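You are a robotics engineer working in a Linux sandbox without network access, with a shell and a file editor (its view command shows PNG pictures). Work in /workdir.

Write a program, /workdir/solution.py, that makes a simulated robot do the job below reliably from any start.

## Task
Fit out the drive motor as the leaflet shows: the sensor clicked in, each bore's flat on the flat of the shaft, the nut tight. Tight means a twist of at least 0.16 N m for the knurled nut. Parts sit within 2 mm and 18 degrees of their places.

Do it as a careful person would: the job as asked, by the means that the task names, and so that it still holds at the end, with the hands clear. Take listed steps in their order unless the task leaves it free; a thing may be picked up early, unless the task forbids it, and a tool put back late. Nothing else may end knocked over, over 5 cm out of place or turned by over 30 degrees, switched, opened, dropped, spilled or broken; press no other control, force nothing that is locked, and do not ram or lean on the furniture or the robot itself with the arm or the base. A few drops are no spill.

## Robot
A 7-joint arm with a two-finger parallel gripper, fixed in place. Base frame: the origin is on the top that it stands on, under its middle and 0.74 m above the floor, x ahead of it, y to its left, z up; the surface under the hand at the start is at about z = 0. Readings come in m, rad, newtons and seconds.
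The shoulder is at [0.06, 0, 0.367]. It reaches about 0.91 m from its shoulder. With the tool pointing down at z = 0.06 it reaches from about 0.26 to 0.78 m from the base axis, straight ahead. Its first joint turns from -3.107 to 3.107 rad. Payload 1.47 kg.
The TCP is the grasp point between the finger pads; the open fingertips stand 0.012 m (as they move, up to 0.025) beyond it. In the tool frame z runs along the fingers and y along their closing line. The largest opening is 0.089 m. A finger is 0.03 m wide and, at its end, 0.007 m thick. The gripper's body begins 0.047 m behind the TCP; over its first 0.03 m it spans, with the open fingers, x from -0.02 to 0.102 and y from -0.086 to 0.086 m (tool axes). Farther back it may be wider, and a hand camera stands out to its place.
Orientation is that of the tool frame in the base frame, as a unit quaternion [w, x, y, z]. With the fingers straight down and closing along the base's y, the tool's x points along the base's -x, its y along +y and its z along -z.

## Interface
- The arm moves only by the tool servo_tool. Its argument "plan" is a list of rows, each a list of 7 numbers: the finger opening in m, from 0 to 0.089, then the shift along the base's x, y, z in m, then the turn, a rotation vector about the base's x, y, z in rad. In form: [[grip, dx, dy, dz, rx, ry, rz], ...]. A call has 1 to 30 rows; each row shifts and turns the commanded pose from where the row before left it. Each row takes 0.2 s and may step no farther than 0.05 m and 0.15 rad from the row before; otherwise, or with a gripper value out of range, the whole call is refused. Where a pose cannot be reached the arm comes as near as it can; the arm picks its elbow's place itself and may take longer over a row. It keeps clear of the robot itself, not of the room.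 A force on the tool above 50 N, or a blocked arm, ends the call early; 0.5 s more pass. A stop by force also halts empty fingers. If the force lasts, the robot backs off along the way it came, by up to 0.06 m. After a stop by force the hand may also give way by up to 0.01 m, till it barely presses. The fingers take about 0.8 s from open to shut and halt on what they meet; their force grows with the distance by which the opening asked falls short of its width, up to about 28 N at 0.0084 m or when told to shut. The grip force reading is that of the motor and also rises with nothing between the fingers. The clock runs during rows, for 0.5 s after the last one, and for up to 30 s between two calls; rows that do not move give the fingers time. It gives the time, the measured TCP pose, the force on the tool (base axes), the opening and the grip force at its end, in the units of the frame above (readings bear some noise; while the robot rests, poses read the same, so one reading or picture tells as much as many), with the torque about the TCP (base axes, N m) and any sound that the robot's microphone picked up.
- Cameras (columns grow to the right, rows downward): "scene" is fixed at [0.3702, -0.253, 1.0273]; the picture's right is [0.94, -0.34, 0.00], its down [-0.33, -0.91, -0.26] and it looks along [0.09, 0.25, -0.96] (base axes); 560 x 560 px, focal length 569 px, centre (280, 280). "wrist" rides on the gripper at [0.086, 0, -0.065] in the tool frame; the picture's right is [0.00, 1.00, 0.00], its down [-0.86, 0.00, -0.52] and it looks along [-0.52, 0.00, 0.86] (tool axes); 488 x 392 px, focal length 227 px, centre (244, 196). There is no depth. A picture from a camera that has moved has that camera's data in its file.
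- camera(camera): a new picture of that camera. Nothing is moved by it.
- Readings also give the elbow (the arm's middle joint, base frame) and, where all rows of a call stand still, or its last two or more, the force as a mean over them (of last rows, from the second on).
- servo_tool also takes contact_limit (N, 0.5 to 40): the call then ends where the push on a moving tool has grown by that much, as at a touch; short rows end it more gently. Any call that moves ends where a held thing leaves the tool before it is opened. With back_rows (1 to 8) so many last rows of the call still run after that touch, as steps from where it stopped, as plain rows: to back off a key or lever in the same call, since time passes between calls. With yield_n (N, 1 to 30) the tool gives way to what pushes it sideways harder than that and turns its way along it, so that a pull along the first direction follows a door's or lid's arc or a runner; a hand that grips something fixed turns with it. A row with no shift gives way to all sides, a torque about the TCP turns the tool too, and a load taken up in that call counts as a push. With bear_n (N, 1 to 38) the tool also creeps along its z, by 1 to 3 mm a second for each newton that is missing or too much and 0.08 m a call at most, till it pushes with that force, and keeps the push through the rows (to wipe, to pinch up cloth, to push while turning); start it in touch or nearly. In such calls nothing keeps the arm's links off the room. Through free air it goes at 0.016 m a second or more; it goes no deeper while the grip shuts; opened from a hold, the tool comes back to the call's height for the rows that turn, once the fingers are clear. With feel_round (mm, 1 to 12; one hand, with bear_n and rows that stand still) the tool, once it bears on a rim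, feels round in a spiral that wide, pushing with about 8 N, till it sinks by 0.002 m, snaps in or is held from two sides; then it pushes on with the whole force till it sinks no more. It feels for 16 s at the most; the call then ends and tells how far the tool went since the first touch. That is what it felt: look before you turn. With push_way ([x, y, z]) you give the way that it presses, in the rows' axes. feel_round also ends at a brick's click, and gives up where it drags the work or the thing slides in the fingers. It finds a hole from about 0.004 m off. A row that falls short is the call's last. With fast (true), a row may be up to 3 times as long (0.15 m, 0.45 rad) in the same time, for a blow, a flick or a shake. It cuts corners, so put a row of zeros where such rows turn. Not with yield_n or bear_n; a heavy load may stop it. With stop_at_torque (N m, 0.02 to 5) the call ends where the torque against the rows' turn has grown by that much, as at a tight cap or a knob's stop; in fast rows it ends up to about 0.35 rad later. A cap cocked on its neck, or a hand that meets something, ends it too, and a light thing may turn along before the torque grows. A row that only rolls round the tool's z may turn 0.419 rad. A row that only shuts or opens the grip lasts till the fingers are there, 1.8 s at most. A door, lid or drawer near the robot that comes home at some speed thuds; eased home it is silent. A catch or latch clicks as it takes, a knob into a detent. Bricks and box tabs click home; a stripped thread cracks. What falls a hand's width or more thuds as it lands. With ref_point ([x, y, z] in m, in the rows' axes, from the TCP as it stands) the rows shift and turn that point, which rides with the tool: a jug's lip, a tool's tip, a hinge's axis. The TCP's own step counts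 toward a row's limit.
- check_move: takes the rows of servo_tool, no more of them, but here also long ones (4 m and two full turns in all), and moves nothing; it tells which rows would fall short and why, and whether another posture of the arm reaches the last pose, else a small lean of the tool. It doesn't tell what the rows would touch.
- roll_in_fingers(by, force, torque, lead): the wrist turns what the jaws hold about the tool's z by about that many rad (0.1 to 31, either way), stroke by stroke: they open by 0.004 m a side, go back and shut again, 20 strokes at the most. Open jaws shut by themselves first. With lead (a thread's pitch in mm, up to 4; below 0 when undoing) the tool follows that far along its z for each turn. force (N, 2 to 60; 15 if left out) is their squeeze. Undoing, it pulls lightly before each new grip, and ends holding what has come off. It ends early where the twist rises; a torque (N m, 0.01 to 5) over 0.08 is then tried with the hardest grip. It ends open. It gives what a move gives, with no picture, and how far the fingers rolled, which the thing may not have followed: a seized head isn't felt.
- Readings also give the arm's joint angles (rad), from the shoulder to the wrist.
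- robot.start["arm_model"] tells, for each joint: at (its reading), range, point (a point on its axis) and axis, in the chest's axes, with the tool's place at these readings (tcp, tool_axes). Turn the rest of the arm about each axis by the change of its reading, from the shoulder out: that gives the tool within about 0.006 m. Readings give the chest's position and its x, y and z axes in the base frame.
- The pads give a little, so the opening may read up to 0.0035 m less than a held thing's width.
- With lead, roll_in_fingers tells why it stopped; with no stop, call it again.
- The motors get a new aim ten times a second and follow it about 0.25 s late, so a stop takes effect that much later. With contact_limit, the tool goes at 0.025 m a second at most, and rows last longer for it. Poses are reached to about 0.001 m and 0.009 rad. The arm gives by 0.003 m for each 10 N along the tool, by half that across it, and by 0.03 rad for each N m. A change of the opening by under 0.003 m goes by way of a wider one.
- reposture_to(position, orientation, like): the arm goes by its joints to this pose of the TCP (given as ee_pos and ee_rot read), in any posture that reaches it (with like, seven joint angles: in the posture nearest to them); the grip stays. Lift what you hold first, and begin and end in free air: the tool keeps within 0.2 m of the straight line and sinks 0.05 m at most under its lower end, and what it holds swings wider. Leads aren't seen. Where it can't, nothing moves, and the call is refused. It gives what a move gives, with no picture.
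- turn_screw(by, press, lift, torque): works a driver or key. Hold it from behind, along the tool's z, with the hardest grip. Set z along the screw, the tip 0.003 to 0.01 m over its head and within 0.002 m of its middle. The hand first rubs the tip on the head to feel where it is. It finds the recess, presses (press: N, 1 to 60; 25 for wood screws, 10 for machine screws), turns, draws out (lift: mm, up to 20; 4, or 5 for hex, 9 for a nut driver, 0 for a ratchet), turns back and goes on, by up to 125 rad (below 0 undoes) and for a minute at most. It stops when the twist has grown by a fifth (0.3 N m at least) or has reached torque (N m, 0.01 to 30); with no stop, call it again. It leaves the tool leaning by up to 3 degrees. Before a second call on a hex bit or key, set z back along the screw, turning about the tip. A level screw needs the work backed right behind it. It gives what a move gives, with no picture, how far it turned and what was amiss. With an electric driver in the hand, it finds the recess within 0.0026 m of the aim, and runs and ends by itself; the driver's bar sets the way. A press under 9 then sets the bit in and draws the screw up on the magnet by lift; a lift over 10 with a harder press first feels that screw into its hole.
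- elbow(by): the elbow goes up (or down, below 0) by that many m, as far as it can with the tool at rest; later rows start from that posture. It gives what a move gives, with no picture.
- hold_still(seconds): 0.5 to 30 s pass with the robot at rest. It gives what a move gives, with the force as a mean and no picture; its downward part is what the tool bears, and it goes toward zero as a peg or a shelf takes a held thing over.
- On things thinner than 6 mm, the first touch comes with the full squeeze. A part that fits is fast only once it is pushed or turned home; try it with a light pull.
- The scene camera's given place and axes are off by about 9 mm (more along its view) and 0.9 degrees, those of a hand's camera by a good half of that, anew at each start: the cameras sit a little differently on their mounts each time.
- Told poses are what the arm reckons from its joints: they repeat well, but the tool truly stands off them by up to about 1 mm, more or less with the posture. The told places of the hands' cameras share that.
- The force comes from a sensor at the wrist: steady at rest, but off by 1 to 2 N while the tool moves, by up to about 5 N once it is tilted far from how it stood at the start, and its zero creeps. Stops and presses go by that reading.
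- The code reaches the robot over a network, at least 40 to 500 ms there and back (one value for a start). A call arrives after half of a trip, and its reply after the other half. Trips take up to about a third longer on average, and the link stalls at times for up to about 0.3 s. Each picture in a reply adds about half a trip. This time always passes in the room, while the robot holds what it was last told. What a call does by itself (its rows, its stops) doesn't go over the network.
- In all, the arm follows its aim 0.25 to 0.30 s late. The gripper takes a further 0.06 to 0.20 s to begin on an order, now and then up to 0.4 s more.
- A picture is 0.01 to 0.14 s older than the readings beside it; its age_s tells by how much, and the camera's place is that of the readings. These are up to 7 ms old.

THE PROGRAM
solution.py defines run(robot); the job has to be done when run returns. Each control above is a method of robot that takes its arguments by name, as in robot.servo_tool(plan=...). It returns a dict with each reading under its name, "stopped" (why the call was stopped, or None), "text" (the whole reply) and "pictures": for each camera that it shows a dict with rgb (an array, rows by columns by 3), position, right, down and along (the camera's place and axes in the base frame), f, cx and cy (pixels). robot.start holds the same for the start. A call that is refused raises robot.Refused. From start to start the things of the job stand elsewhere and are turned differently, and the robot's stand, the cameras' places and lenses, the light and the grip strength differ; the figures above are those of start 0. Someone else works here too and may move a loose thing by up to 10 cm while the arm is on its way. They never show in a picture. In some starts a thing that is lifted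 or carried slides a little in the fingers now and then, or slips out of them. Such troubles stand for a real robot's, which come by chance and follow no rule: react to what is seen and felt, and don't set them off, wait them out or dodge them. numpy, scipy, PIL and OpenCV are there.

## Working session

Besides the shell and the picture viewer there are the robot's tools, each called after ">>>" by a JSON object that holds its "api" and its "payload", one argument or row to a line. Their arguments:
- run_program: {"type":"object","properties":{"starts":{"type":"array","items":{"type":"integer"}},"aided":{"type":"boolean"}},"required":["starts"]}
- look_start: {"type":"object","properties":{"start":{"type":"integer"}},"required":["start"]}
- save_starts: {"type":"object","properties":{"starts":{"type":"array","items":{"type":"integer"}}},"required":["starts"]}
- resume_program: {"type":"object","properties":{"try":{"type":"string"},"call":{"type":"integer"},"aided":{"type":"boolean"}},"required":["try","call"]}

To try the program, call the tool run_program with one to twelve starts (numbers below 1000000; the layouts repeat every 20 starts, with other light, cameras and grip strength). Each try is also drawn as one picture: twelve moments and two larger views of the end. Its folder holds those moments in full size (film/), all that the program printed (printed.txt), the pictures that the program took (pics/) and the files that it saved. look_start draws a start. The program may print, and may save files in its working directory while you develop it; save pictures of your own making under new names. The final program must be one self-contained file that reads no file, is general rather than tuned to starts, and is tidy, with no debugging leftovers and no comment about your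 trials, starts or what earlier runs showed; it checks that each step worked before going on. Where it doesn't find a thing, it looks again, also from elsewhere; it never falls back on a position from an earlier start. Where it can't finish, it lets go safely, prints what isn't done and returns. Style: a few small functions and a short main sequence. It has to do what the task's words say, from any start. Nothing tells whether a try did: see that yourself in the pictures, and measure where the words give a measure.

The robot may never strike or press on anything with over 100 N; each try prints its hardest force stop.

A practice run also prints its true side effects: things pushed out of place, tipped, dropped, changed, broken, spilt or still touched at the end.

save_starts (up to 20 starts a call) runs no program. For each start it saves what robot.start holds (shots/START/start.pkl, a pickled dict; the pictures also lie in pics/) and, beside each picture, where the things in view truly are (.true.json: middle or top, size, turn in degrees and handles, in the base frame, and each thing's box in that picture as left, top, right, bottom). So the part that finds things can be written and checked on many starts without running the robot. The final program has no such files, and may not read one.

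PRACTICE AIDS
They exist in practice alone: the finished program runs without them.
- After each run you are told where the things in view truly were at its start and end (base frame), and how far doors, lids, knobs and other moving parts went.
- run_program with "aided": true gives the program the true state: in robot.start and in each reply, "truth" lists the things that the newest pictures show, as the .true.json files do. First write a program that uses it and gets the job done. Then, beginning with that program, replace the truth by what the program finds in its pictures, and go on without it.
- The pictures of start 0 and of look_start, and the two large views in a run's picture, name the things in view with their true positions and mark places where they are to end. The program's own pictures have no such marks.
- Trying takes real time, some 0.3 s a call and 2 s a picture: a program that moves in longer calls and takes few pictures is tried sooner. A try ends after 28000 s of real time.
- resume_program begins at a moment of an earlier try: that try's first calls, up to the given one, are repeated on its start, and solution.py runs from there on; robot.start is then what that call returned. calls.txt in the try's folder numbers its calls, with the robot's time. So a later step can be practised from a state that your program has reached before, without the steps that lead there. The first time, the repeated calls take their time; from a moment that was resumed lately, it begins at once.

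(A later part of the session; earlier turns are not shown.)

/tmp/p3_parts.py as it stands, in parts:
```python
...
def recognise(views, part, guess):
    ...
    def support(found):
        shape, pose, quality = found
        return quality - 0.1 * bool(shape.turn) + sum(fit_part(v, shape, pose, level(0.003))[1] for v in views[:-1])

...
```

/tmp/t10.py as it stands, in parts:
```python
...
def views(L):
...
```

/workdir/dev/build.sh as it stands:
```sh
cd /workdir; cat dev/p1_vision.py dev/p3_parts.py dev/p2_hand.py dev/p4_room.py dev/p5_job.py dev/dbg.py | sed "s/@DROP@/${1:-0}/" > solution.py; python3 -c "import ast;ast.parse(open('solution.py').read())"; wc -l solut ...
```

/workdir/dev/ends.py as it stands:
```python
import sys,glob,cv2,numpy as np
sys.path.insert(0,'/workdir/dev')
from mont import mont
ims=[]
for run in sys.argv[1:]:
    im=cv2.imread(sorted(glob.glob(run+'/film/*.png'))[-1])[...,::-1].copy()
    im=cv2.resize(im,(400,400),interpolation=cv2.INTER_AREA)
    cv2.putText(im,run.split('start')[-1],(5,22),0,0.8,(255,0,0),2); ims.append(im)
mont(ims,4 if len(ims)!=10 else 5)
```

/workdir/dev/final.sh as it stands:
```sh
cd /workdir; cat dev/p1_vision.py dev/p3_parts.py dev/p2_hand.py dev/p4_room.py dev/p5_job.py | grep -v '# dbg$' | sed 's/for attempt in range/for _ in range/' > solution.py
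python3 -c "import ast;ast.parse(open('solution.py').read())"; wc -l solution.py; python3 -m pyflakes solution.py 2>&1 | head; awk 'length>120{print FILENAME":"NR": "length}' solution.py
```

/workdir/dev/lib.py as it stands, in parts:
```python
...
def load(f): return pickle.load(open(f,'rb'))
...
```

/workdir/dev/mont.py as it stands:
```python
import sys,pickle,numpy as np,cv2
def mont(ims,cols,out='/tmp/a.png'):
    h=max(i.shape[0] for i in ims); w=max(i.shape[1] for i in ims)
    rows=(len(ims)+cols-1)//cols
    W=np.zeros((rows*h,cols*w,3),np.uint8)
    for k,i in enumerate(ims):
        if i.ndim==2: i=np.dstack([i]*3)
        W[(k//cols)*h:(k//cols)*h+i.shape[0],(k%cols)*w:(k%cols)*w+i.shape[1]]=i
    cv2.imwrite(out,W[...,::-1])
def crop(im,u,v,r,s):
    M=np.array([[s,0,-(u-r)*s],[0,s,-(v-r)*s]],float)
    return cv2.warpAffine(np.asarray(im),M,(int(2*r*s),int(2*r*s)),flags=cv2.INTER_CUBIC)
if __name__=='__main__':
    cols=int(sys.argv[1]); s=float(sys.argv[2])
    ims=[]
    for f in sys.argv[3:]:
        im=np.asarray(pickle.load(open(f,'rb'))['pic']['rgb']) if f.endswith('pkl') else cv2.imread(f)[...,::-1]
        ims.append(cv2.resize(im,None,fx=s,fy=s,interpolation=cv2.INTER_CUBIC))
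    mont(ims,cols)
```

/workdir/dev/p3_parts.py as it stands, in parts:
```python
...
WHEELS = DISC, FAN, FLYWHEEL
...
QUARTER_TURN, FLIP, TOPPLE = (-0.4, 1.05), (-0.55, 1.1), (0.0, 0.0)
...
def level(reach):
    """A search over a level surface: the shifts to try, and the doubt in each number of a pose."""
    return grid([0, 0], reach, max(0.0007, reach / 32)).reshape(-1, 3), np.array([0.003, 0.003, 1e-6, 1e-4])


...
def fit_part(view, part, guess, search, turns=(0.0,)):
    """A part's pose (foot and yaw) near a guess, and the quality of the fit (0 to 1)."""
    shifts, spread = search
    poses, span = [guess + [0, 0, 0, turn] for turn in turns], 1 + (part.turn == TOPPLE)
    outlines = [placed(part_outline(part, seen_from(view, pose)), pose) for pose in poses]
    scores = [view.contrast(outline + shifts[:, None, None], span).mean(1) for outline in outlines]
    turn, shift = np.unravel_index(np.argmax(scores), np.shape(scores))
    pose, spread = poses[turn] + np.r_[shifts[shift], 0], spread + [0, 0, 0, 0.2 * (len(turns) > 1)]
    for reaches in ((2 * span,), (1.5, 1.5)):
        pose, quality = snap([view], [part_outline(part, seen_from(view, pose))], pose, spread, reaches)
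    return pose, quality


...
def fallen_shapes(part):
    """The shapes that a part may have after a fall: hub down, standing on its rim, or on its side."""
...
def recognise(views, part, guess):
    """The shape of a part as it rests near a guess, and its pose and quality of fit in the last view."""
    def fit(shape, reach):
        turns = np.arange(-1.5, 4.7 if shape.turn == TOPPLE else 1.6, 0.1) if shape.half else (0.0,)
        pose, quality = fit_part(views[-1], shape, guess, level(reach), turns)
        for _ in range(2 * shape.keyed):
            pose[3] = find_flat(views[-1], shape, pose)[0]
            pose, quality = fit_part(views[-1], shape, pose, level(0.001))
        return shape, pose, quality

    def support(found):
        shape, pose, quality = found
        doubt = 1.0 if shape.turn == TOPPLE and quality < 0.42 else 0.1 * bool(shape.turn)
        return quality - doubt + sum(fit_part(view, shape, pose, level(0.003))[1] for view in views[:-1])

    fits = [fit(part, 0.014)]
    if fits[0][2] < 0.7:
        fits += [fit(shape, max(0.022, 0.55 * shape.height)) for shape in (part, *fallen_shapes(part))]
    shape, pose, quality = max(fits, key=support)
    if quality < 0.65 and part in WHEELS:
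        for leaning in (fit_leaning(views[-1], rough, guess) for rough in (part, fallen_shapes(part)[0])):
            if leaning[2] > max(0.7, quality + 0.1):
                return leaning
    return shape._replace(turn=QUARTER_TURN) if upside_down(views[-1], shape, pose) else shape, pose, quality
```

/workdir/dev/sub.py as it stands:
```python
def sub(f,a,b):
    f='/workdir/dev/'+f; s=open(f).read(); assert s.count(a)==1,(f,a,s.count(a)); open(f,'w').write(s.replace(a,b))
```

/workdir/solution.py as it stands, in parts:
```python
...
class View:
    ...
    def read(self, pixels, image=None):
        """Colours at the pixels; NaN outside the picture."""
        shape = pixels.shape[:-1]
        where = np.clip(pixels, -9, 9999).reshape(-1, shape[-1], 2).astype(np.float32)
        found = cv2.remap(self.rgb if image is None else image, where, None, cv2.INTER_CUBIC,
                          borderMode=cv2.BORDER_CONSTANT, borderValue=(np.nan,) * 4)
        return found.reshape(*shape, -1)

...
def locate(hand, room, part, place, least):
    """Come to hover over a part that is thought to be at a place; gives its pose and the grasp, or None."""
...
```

```bash
cd /workdir/dev; python3 - <<'E'
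from sub import sub
sub('p3_parts.py','''        doubt = 1.0 if shape.turn == TOPPLE and quality < 0.42 else 0.1 * bool(shape.turn)
        return quality - doubt + sum(fit_part(view, shape, pose, level(0.003))[1] for view in views[:-1])''','''        return quality - 0.1 * bool(shape.turn) + sum(fit_part(v, shape, pose, level(0.003))[1] for v in views[:-1])''')
sub('p3_parts.py','''    fits = [fit(part, 0.014)]
    if fits[0][2] < 0.7:
        fits += [fit(shape, max(0.022, 0.55 * shape.height)) for shape in (part, *fallen_shapes(part))]
''','''    shapes, fits = (part, *fallen_shapes(part)), [fit(part, 0.014)]
    if fits[0][2] < 0.7:
        fits += [fit(shape, 0.022) for shape in shapes if shape.turn != TOPPLE]
    if part in WHEELS and max(found[2] for found in fits) < 0.6:
        fits += [found for found in (fit(shape, 0.048) for shape in shapes) if found[2] > 0.45]
''')
sub('p3_parts.py','for rough in (part, fallen_shapes(part)[0])):','for rough in shapes[:2]):')
sub('p3_parts.py','1 + (part.turn == TOPPLE)','1 + (shifts[-1, 0] > 0.03)')
E
cd ..; sh dev/final.sh 2>&1 | grep -v pyfl; cat > /tmp/rim3.py <<'E'
import sys,glob,pickle,time,numpy as np,collections
from multiprocessing import Pool
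G={}; exec(open('/workdir/solution.py').read(),G)
W={p.name:p for p in G['WHEELS']}
def one(a):
    f,off=a; d=pickle.load(open(f,'rb')); P=W[d['part']]; t=d['truth'].get(P.name)
    v=G['View'](d['pic'],d['mount']); tcp=np.array(d['read']['ee_pos']); rng=np.random.default_rng(off)
    aim=tcp+G['tool_axes'](d['yaw'],d['lean'])[:,2]*(tcp[2]-0.01)/np.cos(d['lean'])
    g=np.r_[aim[:2],0,d['yaw']]
    s,p,q=G['recognise']([v],P,g)
    kind='rim' if s.turn==G['TOPPLE'] else 'lean' if s.tilt else 'inv' if s.turn else 'up'
    c=np.array(t['centre']) if t else np.array([9,9,9.])
    return f[14:32],P.name.split()[1],t and t['tilt'],round(c[2],3),kind,'dist',round(1000*np.linalg.norm(c[:2]-g[:2])),'err',round(1000*np.linalg.norm(c[:2]-p[:2])),round(float(q),2)
fs=[f for f in sorted(glob.glob('/workdir/runs/0[56]*/d_*locate.pkl')) if int(f.split('/')[3][:3])>=57]
fs=[f for f in fs if pickle.load(open(f,'rb'))['part'] in W]
with Pool(2) as P: R=P.map(one,[(f,k) for k,f in enumerate(fs)],1)
ok=0
for r in R:
    want={0:'up',90:'rim',180:'inv'}.get(round((r[2] or 0)/10)*10,'lean')
    if want==r[4] and r[8]<7: ok+=1
    else: print(*r)
print(ok,len(R))
E
time python3 /tmp/rim3.py
```

```text
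1069 solution.py
057_start173/d_053 disc 0 0.007 up dist 286 err 308 0.06
057_start173/d_071 flywheel 55 0.042 up dist 413 err 427 0.04
057_start174/d_054 flywheel 0 0.012 up dist 61 err 36 0.08
057_start175/d_061 disc 180 0.007 up dist 162 err 166 0.04
057_start175/d_072 disc 180 0.007 up dist 55 err 32 0.12
057_start175/d_121 flywheel 175 0.013 up dist 394 err 409 0.05
057_start175/d_128 flywheel 175 0.013 up dist 9 err 2 0.33
057_start175/d_129 flywheel 175 0.013 up dist 0 err 4 0.28
057_start177/d_065 disc 180 0.007 up dist 167 err 171 0.02
057_start177/d_087 flywheel 180 0.012 up dist 363 err 361 0.03
057_start179/d_067 fan 180 -0.73 up dist 601 err 604 0.06
057_start179/d_082 fan 180 -0.73 up dist 527 err 505 0.32
057_start179/d_097 fan 180 -0.73 up dist 495 err 521 0.29
057_start179/d_106 flywheel 0 0.123 up dist 216 err 241 0.08
057_start180/d_096 disc 0 0.007 up dist 360 err 333 0.16
057_start180/d_115 flywheel 0 0.012 up dist 435 err 454 0.06
058_start175/d_015 flywheel 90 0.043 up dist 76 err 45 0.09
059_start70/d_028_ flywheel 90 0.041 up dist 41 err 57 0.32
059_start70/d_030_ flywheel 90 0.043 up dist 113 err 113 0.15
059_start70/d_031_ flywheel 90 0.043 up dist 155 err 174 0.38
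059_start70/d_032_ flywheel 90 0.043 up dist 175 err 156 0.34
060_start70/d_013_ flywheel 90 0.041 rim dist 41 err 10 0.52
060_start70/d_020_ flywheel 180 0.012 up dist 39 err 50 0.33
060_start70/d_021_ flywheel 180 0.012 up dist 60 err 68 0.4
060_start70/d_023_ flywheel 180 0.012 rim dist 95 err 67 0.55
060_start70/d_025_ flywheel 180 0.012 up dist 70 err 58 0.24
060_start70/d_027_ flywheel 180 0.012 up dist 64 err 93 0.35
061_start45/d_013_ flywheel 90 0.041 up dist 106 err 111 0.25
77 105
real	2m9.749s
user	3m58.946s
sys	0m14.013s
```

```bash
cd /workdir; sh dev/build.sh x---dxxx
```

```text
1182 solution.py
```

>>> {"api": "run_program", "payload": {
  "starts": [181,182,183,184,185,186,187,188,189,194],
  "aided": true
}}

```text
start 181: the program ran to its end; ended at 311 s after 186 calls; force stops 0; side effects: none; picture: runs/062_start181/film.png
truly, at the start (base frame, m): shaft spacer middle [0.316, 0.187, 0.005], turned -177.0 degrees; magnet disc middle [0.714, -0.26, 0.007], turned -168.0 degrees; cooling fan middle [0.379, -0.229, 0.01], turned 64.0 degrees; iron flywheel middle [0.333, 0.076, 0.012], turned 16.0 degrees; belt pulley middle [0.588, -0.124, 0.01], turned -98.0 degrees; thrust washer middle [0.58, -0.255, 0.014], turned -45.0 degrees; speed sensor middle [0.548, 0.029, 0.012], turned 37.0 degrees; knurled nut middle [0.653, -0.045, 0.007], turned -41.0 degrees
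truly, at the end (base frame, m): iron flywheel middle [0.46, -0.064, 0.143], turned -48.0 degrees; belt pulley middle [0.588, -0.124, 0.01], turned -98.0 degrees; thrust washer middle [0.58, -0.255, 0.014], turned -45.0 degrees; speed sensor middle [0.548, 0.029, 0.012], turned 37.0 degrees; knurled nut middle [0.653, -0.045, 0.007], turned -41.0 degrees; motor leaflet middle [0.644, 0.246, 0.133], turned -38.0 degrees
kinds x---dxxx
Not fitted: speed sensor, belt pulley, thrust washer, knurled nut

start 182: the program ran to its end; ended at 252 s after 152 calls; force stops 0; side effects: none; picture: runs/062_start182/film.png
truly, at the start (base frame, m): shaft spacer middle [0.342, -0.328, 0.005], turned -87.0 degrees; magnet disc middle [0.47, -0.074, 0.007], turned 10.0 degrees; cooling fan middle [0.689, -0.369, 0.01], turned 12.0 degrees; iron flywheel middle [0.27, -0.254, 0.012], turned 20.0 degrees; belt pulley middle [0.258, -0.103, 0.01], turned -17.0 degrees; thrust washer middle [0.509, -0.325, 0.014], turned -45.0 degrees; speed sensor middle [0.362, -0.288, 0.012], turned -151.0 degrees; knurled nut middle [0.211, -0.002, 0.007], turned -31.0 degrees
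truly, at the end (base frame, m): cooling fan middle [0.389, -0.134, 0.121], turned -44.0 degrees; iron flywheel middle [0.389, -0.134, 0.143], turned -45.0 degrees; belt pulley middle [0.258, -0.103, 0.01], turned -17.0 degrees; thrust washer middle [0.509, -0.325, 0.014], turned -45.0 degrees; speed sensor middle [0.362, -0.288, 0.012], turned -151.0 degrees; knurled nut middle [0.211, -0.002, 0.007], turned -31.0 degrees; motor leaflet middle [0.537, 0.069, 0.133], turned -43.0 degrees
kinds x---dxxx
Not fitted: speed sensor, belt pulley, thrust washer, knurled nut

start 183: the program ran to its end; ended at 287 s after 177 calls; force stops 0; side effects: none; picture: runs/062_start183/film.png
truly, at the start (base frame, m): shaft spacer middle [0.195, -0.103, 0.005], turned -77.0 degrees; magnet disc middle [0.392, -0.575, 0.007], turned 106.0 degrees; cooling fan middle [0.42, -0.268, 0.01], turned -172.0 degrees; iron flywheel middle [0.145, -0.317, 0.012], turned -103.0 degrees; belt pulley middle [0.388, -0.104, 0.01], turned 124.0 degrees; thrust washer middle [0.23, -0.54, 0.014], turned -90.0 degrees; speed sensor middle [0.309, -0.186, 0.012], turned -61.0 degrees; knurled nut middle [0.212, -0.204, 0.007], turned -69.0 degrees; motor leaflet middle [0.606, -0.402, 0.133], turned -91.0 degrees
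truly, at the end (base frame, m): iron flywheel middle [0.28, -0.32, 0.143], turned -91.0 degrees; thrust washer middle [0.23, -0.54, 0.014], turned -90.0 degrees; speed sensor middle [0.309, -0.186, 0.012], turned -61.0 degrees; knurled nut middle [0.212, -0.204, 0.007], turned -69.0 degrees; motor leaflet middle [0.606, -0.402, 0.133], turned -91.0 degrees
kinds x---dxxx
Not fitted: speed sensor, belt pulley, thrust washer, knurled nut

start 184: the program ran to its end; ended at 360 s after 184 calls; force stops 0; side effects: dm sensor on the floor; picture: runs/062_start184/film.png
truly, at the start (base frame, m): shaft spacer middle [0.595, -0.111, 0.005], turned -158.0 degrees; magnet disc middle [0.587, 0.025, 0.007], turned -48.0 degrees; cooling fan middle [0.657, -0.157, 0.01], turned -139.0 degrees; iron flywheel middle [0.23, 0.01, 0.012], turned -24.0 degrees; belt pulley middle [0.255, 0.216, 0.01], turned 160.0 degrees; thrust washer middle [0.58, -0.255, 0.014], turned -45.0 degrees; speed sensor middle [0.575, -0.032, 0.012], turned -58.0 degrees; knurled nut middle [0.384, 0.038, 0.007], turned -90.0 degrees; motor leaflet middle [0.643, 0.205, 0.133], turned -42.0 degrees
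truly, at the end (base frame, m): cooling fan middle [0.46, -0.063, 0.121], turned -44.0 degrees; iron flywheel middle [0.459, -0.064, 0.143], turned -39.0 degrees; belt pulley middle [0.255, 0.216, 0.01], turned 160.0 degrees; thrust washer middle [0.58, -0.255, 0.014], turned -45.0 degrees; knurled nut middle [0.384, 0.038, 0.007], turned -90.0 degrees; motor leaflet middle [0.643, 0.205, 0.133], turned -42.0 degrees
kinds x---dxxx
Not fitted: speed sensor, belt pulley, thrust washer, knurled nut

start 185: the program ran to its end; ended at 241 s after 139 calls; force stops 0; side effects: none; picture: runs/062_start185/film.png
truly, at the start (base frame, m): shaft spacer middle [0.113, 0.477, 0.005], turned -30.0 degrees; magnet disc middle [0.487, 0.128, 0.007], turned -144.0 degrees; cooling fan middle [0.495, 0.422, 0.01], turned -172.0 degrees; iron flywheel middle [0.154, 0.286, 0.012], turned 24.0 degrees; belt pulley middle [0.255, 0.423, 0.01], turned 74.0 degrees; thrust washer middle [0.64, 0.23, 0.014], turned 0.0 degrees; speed sensor middle [0.522, 0.266, 0.012], turned -102.0 degrees; knurled nut middle [0.404, 0.133, 0.007], turned 101.0 degrees; motor leaflet middle [0.377, 0.597, 0.133], turned 3.0 degrees
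truly, at the end (base frame, m): cooling fan middle [0.42, 0.28, 0.121], turned 2.0 degrees; iron flywheel middle [0.42, 0.28, 0.143], turned 2.0 degrees; belt pulley middle [0.255, 0.423, 0.01], turned 74.0 degrees; speed sensor middle [0.522, 0.266, 0.012], turned -102.0 degrees; knurled nut middle [0.404, 0.133, 0.007], turned 101.0 degrees; motor leaflet middle [0.377, 0.597, 0.133], turned 3.0 degrees
kinds x---dxxx
Not fitted: speed sensor, belt pulley, thrust washer, knurled nut

start 186: the program ran to its end; ended at 251 s after 151 calls; force stops 0; side effects: none; picture: runs/062_start186/film.png
truly, at the start (base frame, m): shaft spacer middle [0.427, 0.08, 0.005], turned -110.0 degrees; magnet disc middle [0.522, -0.363, 0.007], turned -147.0 degrees; cooling fan middle [0.628, -0.209, 0.01], turned -3.0 degrees; iron flywheel middle [0.304, -0.239, 0.012], turned -7.0 degrees; belt pulley middle [0.244, 0.147, 0.01], turned -56.0 degrees; thrust washer middle [0.58, -0.325, 0.014], turned -45.0 degrees; speed sensor middle [0.479, -0.273, 0.012], turned -13.0 degrees; knurled nut middle [0.471, 0.057, 0.007], turned 39.0 degrees; motor leaflet middle [0.585, 0.144, 0.133], turned -41.0 degrees
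truly, at the end (base frame, m): cooling fan middle [0.459, -0.134, 0.121], turned -55.0 degrees; iron flywheel middle [0.459, -0.134, 0.143], turned -42.0 degrees; belt pulley middle [0.244, 0.147, 0.01], turned -56.0 degrees; thrust washer middle [0.58, -0.325, 0.014], turned -45.0 degrees; speed sensor middle [0.479, -0.273, 0.012], turned -13.0 degrees; knurled nut middle [0.471, 0.057, 0.007], turned 39.0 degrees
kinds x---dxxx
Not fitted: speed sensor, belt pulley, thrust washer, knurled nut

start 187: the program ran to its end; ended at 324 s after 202 calls; force stops 0; side effects: none; picture: runs/062_start187/film.png
truly, at the start (base frame, m): shaft spacer middle [0.27, 0.331, 0.005], turned -105.0 degrees; magnet disc middle [0.618, 0.291, 0.007], turned -99.0 degrees; cooling fan middle [0.406, 0.469, 0.01], turned 175.0 degrees; iron flywheel middle [0.291, 0.065, 0.012], turned 77.0 degrees; belt pulley middle [0.442, 0.179, 0.01], turned 103.0 degrees; thrust washer middle [0.573, 0.403, 0.014], turned 45.0 degrees; speed sensor middle [0.342, 0.402, 0.012], turned 48.0 degrees; knurled nut middle [0.21, 0.231, 0.007], turned 25.0 degrees; motor leaflet middle [0.154, 0.505, 0.133], turned 46.0 degrees
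truly, at the end (base frame, m): cooling fan middle [0.382, 0.283, 0.121], turned 46.0 degrees; iron flywheel middle [0.383, 0.284, 0.182], turned 164.0 degrees; belt pulley middle [0.442, 0.179, 0.01], turned 103.0 degrees; thrust washer middle [0.573, 0.403, 0.014], turned 45.0 degrees; speed sensor middle [0.342, 0.402, 0.012], turned 48.0 degrees; knurled nut middle [0.21, 0.231, 0.007], turned 25.0 degrees
kinds x---dxxx
Not fitted: speed sensor, iron flywheel, belt pulley, thrust washer, knurled nut

start 188: the program ran to its end; ended at 358 s after 224 calls; force stops 0; side effects: none; picture: runs/062_start188/film.png
truly, at the start (base frame, m): shaft spacer middle [0.538, 0.098, 0.005], turned 35.0 degrees; magnet disc middle [0.656, -0.373, 0.007], turned -8.0 degrees; cooling fan middle [0.741, -0.139, 0.01], turned 108.0 degrees; iron flywheel middle [0.352, 0.23, 0.012], turned 166.0 degrees; belt pulley middle [0.367, -0.127, 0.01], turned -155.0 degrees; thrust washer middle [0.615, -0.29, 0.014], turned -45.0 degrees; speed sensor middle [0.39, 0.007, 0.012], turned 70.0 degrees; knurled nut middle [0.317, 0.027, 0.007], turned -25.0 degrees
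truly, at the end (base frame, m): iron flywheel middle [0.495, -0.099, 0.143], turned -48.0 degrees; belt pulley middle [0.367, -0.127, 0.01], turned -155.0 degrees; thrust washer middle [0.615, -0.29, 0.014], turned -45.0 degrees; speed sensor middle [0.39, 0.007, 0.012], turned 70.0 degrees; knurled nut middle [0.317, 0.027, 0.007], turned -25.0 degrees; motor leaflet middle [0.647, 0.196, 0.133], turned -43.0 degrees
kinds x---dxxx
Not fitted: speed sensor, belt pulley, thrust washer, knurled nut

start 189: the program ran to its end; ended at 519 s after 269 calls; force stops 0; side effects: none; picture: runs/062_start189/film.png
truly, at the start (base frame, m): shaft spacer middle [0.254, -0.091, 0.005], turned 27.0 degrees; magnet disc middle [0.497, -0.16, 0.007], turned 153.0 degrees; cooling fan middle [0.718, -0.283, 0.01], turned -179.0 degrees; iron flywheel middle [0.42, 0.13, 0.012], turned 136.0 degrees; belt pulley middle [0.274, 0.02, 0.01], turned -154.0 degrees; thrust washer middle [0.544, -0.219, 0.014], turned -45.0 degrees; speed sensor middle [0.326, 0.079, 0.012], turned 121.0 degrees; knurled nut middle [0.319, -0.066, 0.007], turned -160.0 degrees; motor leaflet middle [0.581, 0.274, 0.133], turned -43.0 degrees
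truly, at the end (base frame, m): iron flywheel middle [0.424, -0.028, 0.143], turned -44.0 degrees; belt pulley middle [0.274, 0.02, 0.01], turned -154.0 degrees; thrust washer middle [0.544, -0.219, 0.014], turned -45.0 degrees; speed sensor middle [0.326, 0.079, 0.012], turned 121.0 degrees; knurled nut middle [0.319, -0.066, 0.007], turned -160.0 degrees; motor leaflet middle [0.581, 0.274, 0.133], turned -43.0 degrees
kinds x---dxxx
Not fitted: speed sensor, belt pulley, thrust washer, knurled nut

start 194: the program ran to its end; ended at 391 s after 231 calls; force stops 0; side effects: none; picture: runs/062_start194/film.png
truly, at the start (base frame, m): shaft spacer middle [0.231, 0.662, 0.005], turned -130.0 degrees; magnet disc middle [0.299, 0.169, 0.007], turned 85.0 degrees; cooling fan middle [0.111, 0.349, 0.01], turned -98.0 degrees; iron flywheel middle [0.388, 0.677, 0.012], turned -17.0 degrees; belt pulley middle [0.389, 0.278, 0.01], turned 95.0 degrees; thrust washer middle [0.23, 0.16, 0.014], turned -90.0 degrees; speed sensor middle [0.424, 0.456, 0.012], turned 52.0 degrees; knurled nut middle [0.331, 0.521, 0.007], turned 105.0 degrees; motor leaflet middle [0.605, 0.355, 0.133], turned -90.0 degrees
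truly, at the end (base frame, m): iron flywheel middle [0.28, 0.38, 0.143], turned -89.0 degrees; belt pulley middle [0.389, 0.278, 0.01], turned 95.0 degrees; thrust washer middle [0.23, 0.16, 0.014], turned -90.0 degrees; speed sensor middle [0.424, 0.456, 0.012], turned 52.0 degrees; knurled nut middle [0.331, 0.521, 0.007], turned 105.0 degrees; motor leaflet middle [0.605, 0.355, 0.133], turned -90.0 degrees
kinds x---dxxx
Not fitted: speed sensor, belt pulley, thrust washer, knurled nut
```

```bash
cd /workdir; python3 dev/events.py runs/062_* | sed 's/\[array[^|]*\])\]//g;s/spacer0 | disc0 | fan0 |//' | cut -c1-600; awk '/iron flywheel 1/,0' runs/062_start187/log.txt | cut -c1-200 | head -30
```

```text
062_start181  flywheel0 PUT d [ 0.516 -0.021] | flywheel1 ([0.62, 0.06, 0.012], 180, 37)  askew180 aside | flywheel2
062_start182 spacer0 | disc0 | fan0 aside | fan1 | flywheel0 PUT d [ 0.374 -0.071] | flywheel1
062_start183 spacer0 aside | spacer1 | disc0 | fan0 | flywheel0 PUT d [ 0.374 -0.323] | flywheel1 ([0.399, -0.326, 0.012], 0, 40) 
062_start184  flywheel0 aside | flywheel1 PUT d [ 0.56  -0.033] | flywheel2 OFF[-359.  -125.6    0. ] ([0.643, -0.028, 0.012], 0, 41)  SLID[-0.5  0.1 -2.9  3.1]t1
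062_start185  flywheel0 PUT d [0.402 0.187] | flywheel1
062_start186  flywheel0 PUT d [ 0.473 -0.096] | flywheel1 OFF[ 337.8 -216.5    0. ] ([0.535, 0.104, 0.012], 0, 37) 
062_start187 spacer0 | disc0 | fan0 askew0 | flywheel0 PUT d [0.386 0.281] | flywheel1 OFF[-180.9 -144.5 -166. ] ([0.383, 0.284, 0.182], 5, 39) [] comb comb ([0.383, 0.284, 0.182], 5, 53) [] comb comb
062_start188 spacer0 NO GRIP@0.027 ([0.446, 0.079, 0.005], 0, 21)  LEFT[ 0.48 -0.04  0.24]row 9 q0.32 | spacer1 | disc0 | fan0 SLID[-2.   0.3 -1.4 -3.5]t1 | flywheel0 PUT d [ 0.596 -0.065] | flywheel1 ([0.595, -0.058, 0.017], 6, 50)  LEANS6/6 LEANS6/6 aside | flywheel2
062_start189  flywheel0 PUT d [ 0.479 -0.043] | flywheel1 ([0.741, -0.022, 0.012], 180, 37)  askew180 NO GRIP@0.029 askew180 aside | flywheel2 q0.02 ([0.428, 0.2, 0.012], 180, 51)  askew180 aside | flywheel3 askew90 aside | flywheel4
062_start194  flywheel0 q0.14 ([0.398, 0.621, 0.012], 0, 36)  PUT d [0.189 0.382] | flywheel1 ([0.19, 0.379, 0.027], 21, 45)  LEANS-21/21 LEANS21/21 aside | flywheel2 LEFT[0.09 0.37 0.25]row 9 q0.21 | flywheel3
iron flywheel 1
   plan (array([0.2915, 0.0638, 0.039 ]), array([0.48, 0.  , 0.03]), True, False, False, 0.033)
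   #33 seen-true(hand axes) [-180.9 -144.5 -166. ] yaw 137.0 q 0.0 true in hand [182.6 152.5  33.4] 136.5 tilt 5  
   note ([0.383, 0.284, 0.182], 5, 39) []
   guess
   comb [0.3822 0.2819] 0.48
   comb [0.2915 0.0638] 0.34
   note ([0.383, 0.284, 0.182], 5, 53) []
   guess
   comb [0.3822 0.2819] 0.48
   comb [0.2915 0.0638] 0.33
   aside [0.378  0.087  0.2516]
```

```bash
cd /workdir; sh dev/final.sh 2>&1 | grep -v pyfl; cp solution.py dev/final_v3.py; mkdir -p dev/old7; cp dev/p*.py dev/old7/; grep -n "dbg\|say(\|compare(\|meddle\|attempt\|truth" solution.py; diff dev/final_v2.py solution.py | grep -c '^>'
```

```text
1069 solution.py
66
```

>>> {"api": "run_program", "payload": {
  "starts": [320,321,322,323,324,325,326,327,328,329]
}}

```text
start 320: the program ran to its end; ended at 463 s after 195 calls; force stops 0; side effects: none; picture: runs/063_start320/film.png
truly, at the start (base frame, m): shaft spacer middle [0.337, 0.231, 0.005], turned 177.0 degrees; magnet disc middle [0.706, -0.255, 0.007], turned 103.0 degrees; cooling fan middle [0.677, -0.149, 0.01], turned 131.0 degrees; iron flywheel middle [0.252, -0.055, 0.012], turned -4.0 degrees; belt pulley middle [0.391, -0.033, 0.01], turned 117.0 degrees; thrust washer middle [0.615, -0.29, 0.014], turned -45.0 degrees; speed sensor middle [0.529, -0.218, 0.012], turned 37.0 degrees; knurled nut middle [0.513, 0.026, 0.007], turned -84.0 degrees
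truly, at the end (base frame, m): iron flywheel middle [0.495, -0.099, 0.143], turned -47.0 degrees; belt pulley middle [0.495, -0.099, 0.165], turned -45.0 degrees; knurled nut middle [0.495, -0.099, 0.187], turned -145.0 degrees; motor leaflet middle [0.767, 0.076, 0.133], turned -50.0 degrees
All parts are on and the nut is tight.

start 321: the program ran to its end; ended at 466 s after 199 calls; force stops 0; side effects: none; picture: runs/063_start321/film.png
truly, at the start (base frame, m): shaft spacer middle [0.316, 0.187, 0.005], turned -177.0 degrees; magnet disc middle [0.714, -0.26, 0.007], turned -168.0 degrees; cooling fan middle [0.379, -0.229, 0.01], turned 64.0 degrees; iron flywheel middle [0.333, 0.076, 0.012], turned 16.0 degrees; belt pulley middle [0.588, -0.124, 0.01], turned -98.0 degrees; thrust washer middle [0.58, -0.255, 0.014], turned -45.0 degrees; speed sensor middle [0.548, 0.029, 0.012], turned 37.0 degrees; knurled nut middle [0.653, -0.045, 0.007], turned -41.0 degrees; motor leaflet middle [0.621, 0.209, 0.133], turned -45.0 degrees
truly, at the end (base frame, m): iron flywheel middle [0.459, -0.063, 0.143], turned -44.0 degrees; belt pulley middle [0.46, -0.064, 0.165], turned -45.0 degrees; knurled nut middle [0.46, -0.064, 0.187], turned -45.0 degrees; motor leaflet middle [0.621, 0.209, 0.133], turned -45.0 degrees
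All parts are on and the nut is tight.

start 322: the program ran to its end; ended at 540 s after 219 calls; force stops 0; side effects: none; picture: runs/063_start322/film.png
truly, at the start (base frame, m): shaft spacer middle [0.342, -0.328, 0.005], turned -87.0 degrees; magnet disc middle [0.47, -0.074, 0.007], turned 10.0 degrees; cooling fan middle [0.689, -0.369, 0.01], turned 12.0 degrees; iron flywheel middle [0.27, -0.254, 0.012], turned 20.0 degrees; belt pulley middle [0.258, -0.103, 0.01], turned -17.0 degrees; thrust washer middle [0.509, -0.325, 0.014], turned -45.0 degrees; speed sensor middle [0.362, -0.288, 0.012], turned -151.0 degrees; knurled nut middle [0.211, -0.002, 0.007], turned -31.0 degrees
truly, at the end (base frame, m): cooling fan middle [0.389, -0.135, 0.121], turned -46.0 degrees; iron flywheel middle [0.389, -0.135, 0.143], turned -51.0 degrees; belt pulley middle [0.389, -0.134, 0.165], turned -46.0 degrees; knurled nut middle [0.389, -0.134, 0.187], turned -55.0 degrees; motor leaflet middle [0.537, 0.069, 0.133], turned -43.0 degrees
All parts are on and the nut is tight.

start 323: the program ran to its end; ended at 514 s after 215 calls; force stops 0; side effects: none; picture: runs/063_start323/film.png
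truly, at the start (base frame, m): shaft spacer middle [0.195, -0.103, 0.005], turned -77.0 degrees; magnet disc middle [0.392, -0.575, 0.007], turned 106.0 degrees; cooling fan middle [0.42, -0.268, 0.01], turned -172.0 degrees; iron flywheel middle [0.145, -0.317, 0.012], turned -103.0 degrees; belt pulley middle [0.388, -0.104, 0.01], turned 124.0 degrees; thrust washer middle [0.23, -0.54, 0.014], turned -90.0 degrees; speed sensor middle [0.309, -0.186, 0.012], turned -60.0 degrees; knurled nut middle [0.212, -0.204, 0.007], turned -69.0 degrees
truly, at the end (base frame, m): iron flywheel middle [0.28, -0.32, 0.143], turned -86.0 degrees; belt pulley middle [0.28, -0.32, 0.165], turned -90.0 degrees; knurled nut middle [0.28, -0.32, 0.187], turned -11.0 degrees; motor leaflet middle [0.606, -0.402, 0.133], turned -91.0 degrees
All parts are on and the nut is tight.

start 324: the program ran to its end; ended at 504 s after 227 calls; force stops 0; side effects: none; picture: runs/063_start324/film.png
truly, at the start (base frame, m): shaft spacer middle [0.595, -0.111, 0.005], turned -158.0 degrees; magnet disc middle [0.587, 0.025, 0.007], turned -48.0 degrees; cooling fan middle [0.657, -0.157, 0.01], turned -139.0 degrees; iron flywheel middle [0.23, 0.01, 0.012], turned -24.0 degrees; belt pulley middle [0.255, 0.216, 0.01], turned 160.0 degrees; thrust washer middle [0.58, -0.255, 0.014], turned -45.0 degrees; speed sensor middle [0.575, -0.032, 0.012], turned -58.0 degrees; knurled nut middle [0.384, 0.038, 0.007], turned -90.0 degrees; motor leaflet middle [0.643, 0.205, 0.133], turned -42.0 degrees
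truly, at the end (base frame, m): iron flywheel middle [0.46, -0.064, 0.143], turned -44.0 degrees; belt pulley middle [0.459, -0.064, 0.165], turned -45.0 degrees; knurled nut middle [0.46, -0.064, 0.187], turned -104.0 degrees; motor leaflet middle [0.643, 0.205, 0.133], turned -42.0 degrees
All parts are on and the nut is tight.

start 325: the program ran to its end; ended at 491 s after 217 calls; force stops 0; side effects: none; picture: runs/063_start325/film.png
truly, at the start (base frame, m): shaft spacer middle [0.113, 0.477, 0.005], turned -30.0 degrees; magnet disc middle [0.487, 0.128, 0.007], turned -144.0 degrees; cooling fan middle [0.495, 0.422, 0.01], turned -172.0 degrees; iron flywheel middle [0.154, 0.286, 0.012], turned 24.0 degrees; belt pulley middle [0.255, 0.423, 0.01], turned 74.0 degrees; thrust washer middle [0.64, 0.23, 0.014], turned 0.0 degrees; speed sensor middle [0.522, 0.266, 0.012], turned -102.0 degrees; knurled nut middle [0.404, 0.133, 0.007], turned 101.0 degrees
truly, at the end (base frame, m): cooling fan middle [0.42, 0.28, 0.121], turned 1.0 degrees; iron flywheel middle [0.42, 0.279, 0.143], turned 2.0 degrees; belt pulley middle [0.42, 0.28, 0.165], turned 2.0 degrees; speed sensor middle [0.451, 0.28, 0.097], turned -180.0 degrees; knurled nut middle [0.42, 0.28, 0.187], turned 128.0 degrees; motor leaflet middle [0.377, 0.597, 0.133], turned 3.0 degrees
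All parts are on and the nut is tight.

start 326: the program ran to its end; ended at 445 s after 195 calls; force stops 0; side effects: none; picture: runs/063_start326/film.png
truly, at the start (base frame, m): shaft spacer middle [0.427, 0.08, 0.005], turned -110.0 degrees; magnet disc middle [0.522, -0.363, 0.007], turned -147.0 degrees; cooling fan middle [0.628, -0.209, 0.01], turned -3.0 degrees; iron flywheel middle [0.304, -0.239, 0.012], turned -7.0 degrees; thrust washer middle [0.58, -0.325, 0.014], turned -45.0 degrees; speed sensor middle [0.479, -0.273, 0.012], turned -13.0 degrees; knurled nut middle [0.471, 0.057, 0.007], turned 39.0 degrees
truly, at the end (base frame, m): iron flywheel middle [0.459, -0.134, 0.143], turned -43.0 degrees; belt pulley middle [0.46, -0.134, 0.165], turned -45.0 degrees; knurled nut middle [0.46, -0.134, 0.187], turned 117.0 degrees; motor leaflet middle [0.585, 0.144, 0.133], turned -41.0 degrees
All parts are on and the nut is tight.

start 327: the program ran to its end; ended at 484 s after 222 calls; force stops 0; side effects: none; picture: runs/063_start327/film.png
truly, at the start (base frame, m): shaft spacer middle [0.27, 0.331, 0.005], turned -105.0 degrees; magnet disc middle [0.618, 0.291, 0.007], turned -99.0 degrees; cooling fan middle [0.406, 0.469, 0.01], turned 175.0 degrees; iron flywheel middle [0.291, 0.065, 0.012], turned 77.0 degrees; belt pulley middle [0.442, 0.179, 0.01], turned 103.0 degrees; thrust washer middle [0.573, 0.403, 0.014], turned 45.0 degrees; speed sensor middle [0.342, 0.402, 0.012], turned 48.0 degrees; knurled nut middle [0.21, 0.231, 0.007], turned 25.0 degrees; motor leaflet middle [0.154, 0.505, 0.133], turned 46.0 degrees
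truly, at the end (base frame, m): iron flywheel middle [0.382, 0.283, 0.143], turned 46.0 degrees; belt pulley middle [0.382, 0.283, 0.165], turned 44.0 degrees; knurled nut middle [0.382, 0.283, 0.187], turned 17.0 degrees; motor leaflet middle [0.154, 0.505, 0.133], turned 46.0 degrees
All parts are on and the nut is tight.

start 328: the program ran to its end; ended at 512 s after 219 calls; force stops 0; side effects: none; picture: runs/063_start328/film.png
truly, at the start (base frame, m): shaft spacer middle [0.538, 0.098, 0.005], turned 35.0 degrees; magnet disc middle [0.656, -0.373, 0.007], turned -8.0 degrees; cooling fan middle [0.741, -0.139, 0.01], turned 108.0 degrees; iron flywheel middle [0.352, 0.23, 0.012], turned 166.0 degrees; belt pulley middle [0.367, -0.127, 0.01], turned -155.0 degrees; thrust washer middle [0.615, -0.29, 0.014], turned -45.0 degrees; speed sensor middle [0.39, 0.007, 0.012], turned 70.0 degrees; knurled nut middle [0.317, 0.027, 0.007], turned -25.0 degrees
truly, at the end (base frame, m): cooling fan middle [0.495, -0.099, 0.121], turned -47.0 degrees; iron flywheel middle [0.495, -0.099, 0.143], turned -47.0 degrees; belt pulley middle [0.495, -0.099, 0.165], turned -44.0 degrees; knurled nut middle [0.495, -0.099, 0.187], turned -41.0 degrees; motor leaflet middle [0.647, 0.196, 0.133], turned -43.0 degrees
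All parts are on and the nut is tight.

start 329: the program ran to its end; ended at 476 s after 205 calls; force stops 0; side effects: none; picture: runs/063_start329/film.png
truly, at the start (base frame, m): shaft spacer middle [0.254, -0.091, 0.005], turned 27.0 degrees; magnet disc middle [0.497, -0.16, 0.007], turned 153.0 degrees; cooling fan middle [0.718, -0.283, 0.01], turned -179.0 degrees; iron flywheel middle [0.42, 0.13, 0.012], turned 136.0 degrees; belt pulley middle [0.274, 0.02, 0.01], turned -154.0 degrees; thrust washer middle [0.544, -0.219, 0.014], turned -45.0 degrees; speed sensor middle [0.326, 0.079, 0.012], turned 121.0 degrees; knurled nut middle [0.319, -0.066, 0.007], turned -160.0 degrees; motor leaflet middle [0.581, 0.274, 0.133], turned -43.0 degrees
truly, at the end (base frame, m): cooling fan middle [0.424, -0.028, 0.121], turned -44.0 degrees; iron flywheel middle [0.425, -0.028, 0.143], turned -46.0 degrees; belt pulley middle [0.424, -0.028, 0.165], turned -43.0 degrees; knurled nut middle [0.424, -0.028, 0.187], turned -15.0 degrees; motor leaflet middle [0.581, 0.274, 0.133], turned -43.0 degrees
All parts are on and the nut is tight.
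```

```bash
cd /workdir; cmp solution.py dev/final_v3.py && echo same; wc -l solution.py; ls runs | tail -12; for d in runs/063_*; do echo $d pics $(ls $d/pics/*.png|wc -l) repost $(grep -c reposture $d/calls.txt); done; python3 dev/ends.py runs/063_*
```

```text
same
1069 solution.py
062_start189
062_start194
063_start320
063_start321
063_start322
063_start323
063_start324
063_start325
063_start326
063_start327
063_start328
063_start329
runs/063_start320 pics 48 repost 10
runs/063_start321 pics 48 repost 10
runs/063_start322 pics 49 repost 11
runs/063_start323 pics 48 repost 11
runs/063_start324 pics 50 repost 11
runs/063_start325 pics 50 repost 11
runs/063_start326 pics 48 repost 10
runs/063_start327 pics 55 repost 11
runs/063_start328 pics 55 repost 11
runs/063_start329 pics 48 repost 10
```

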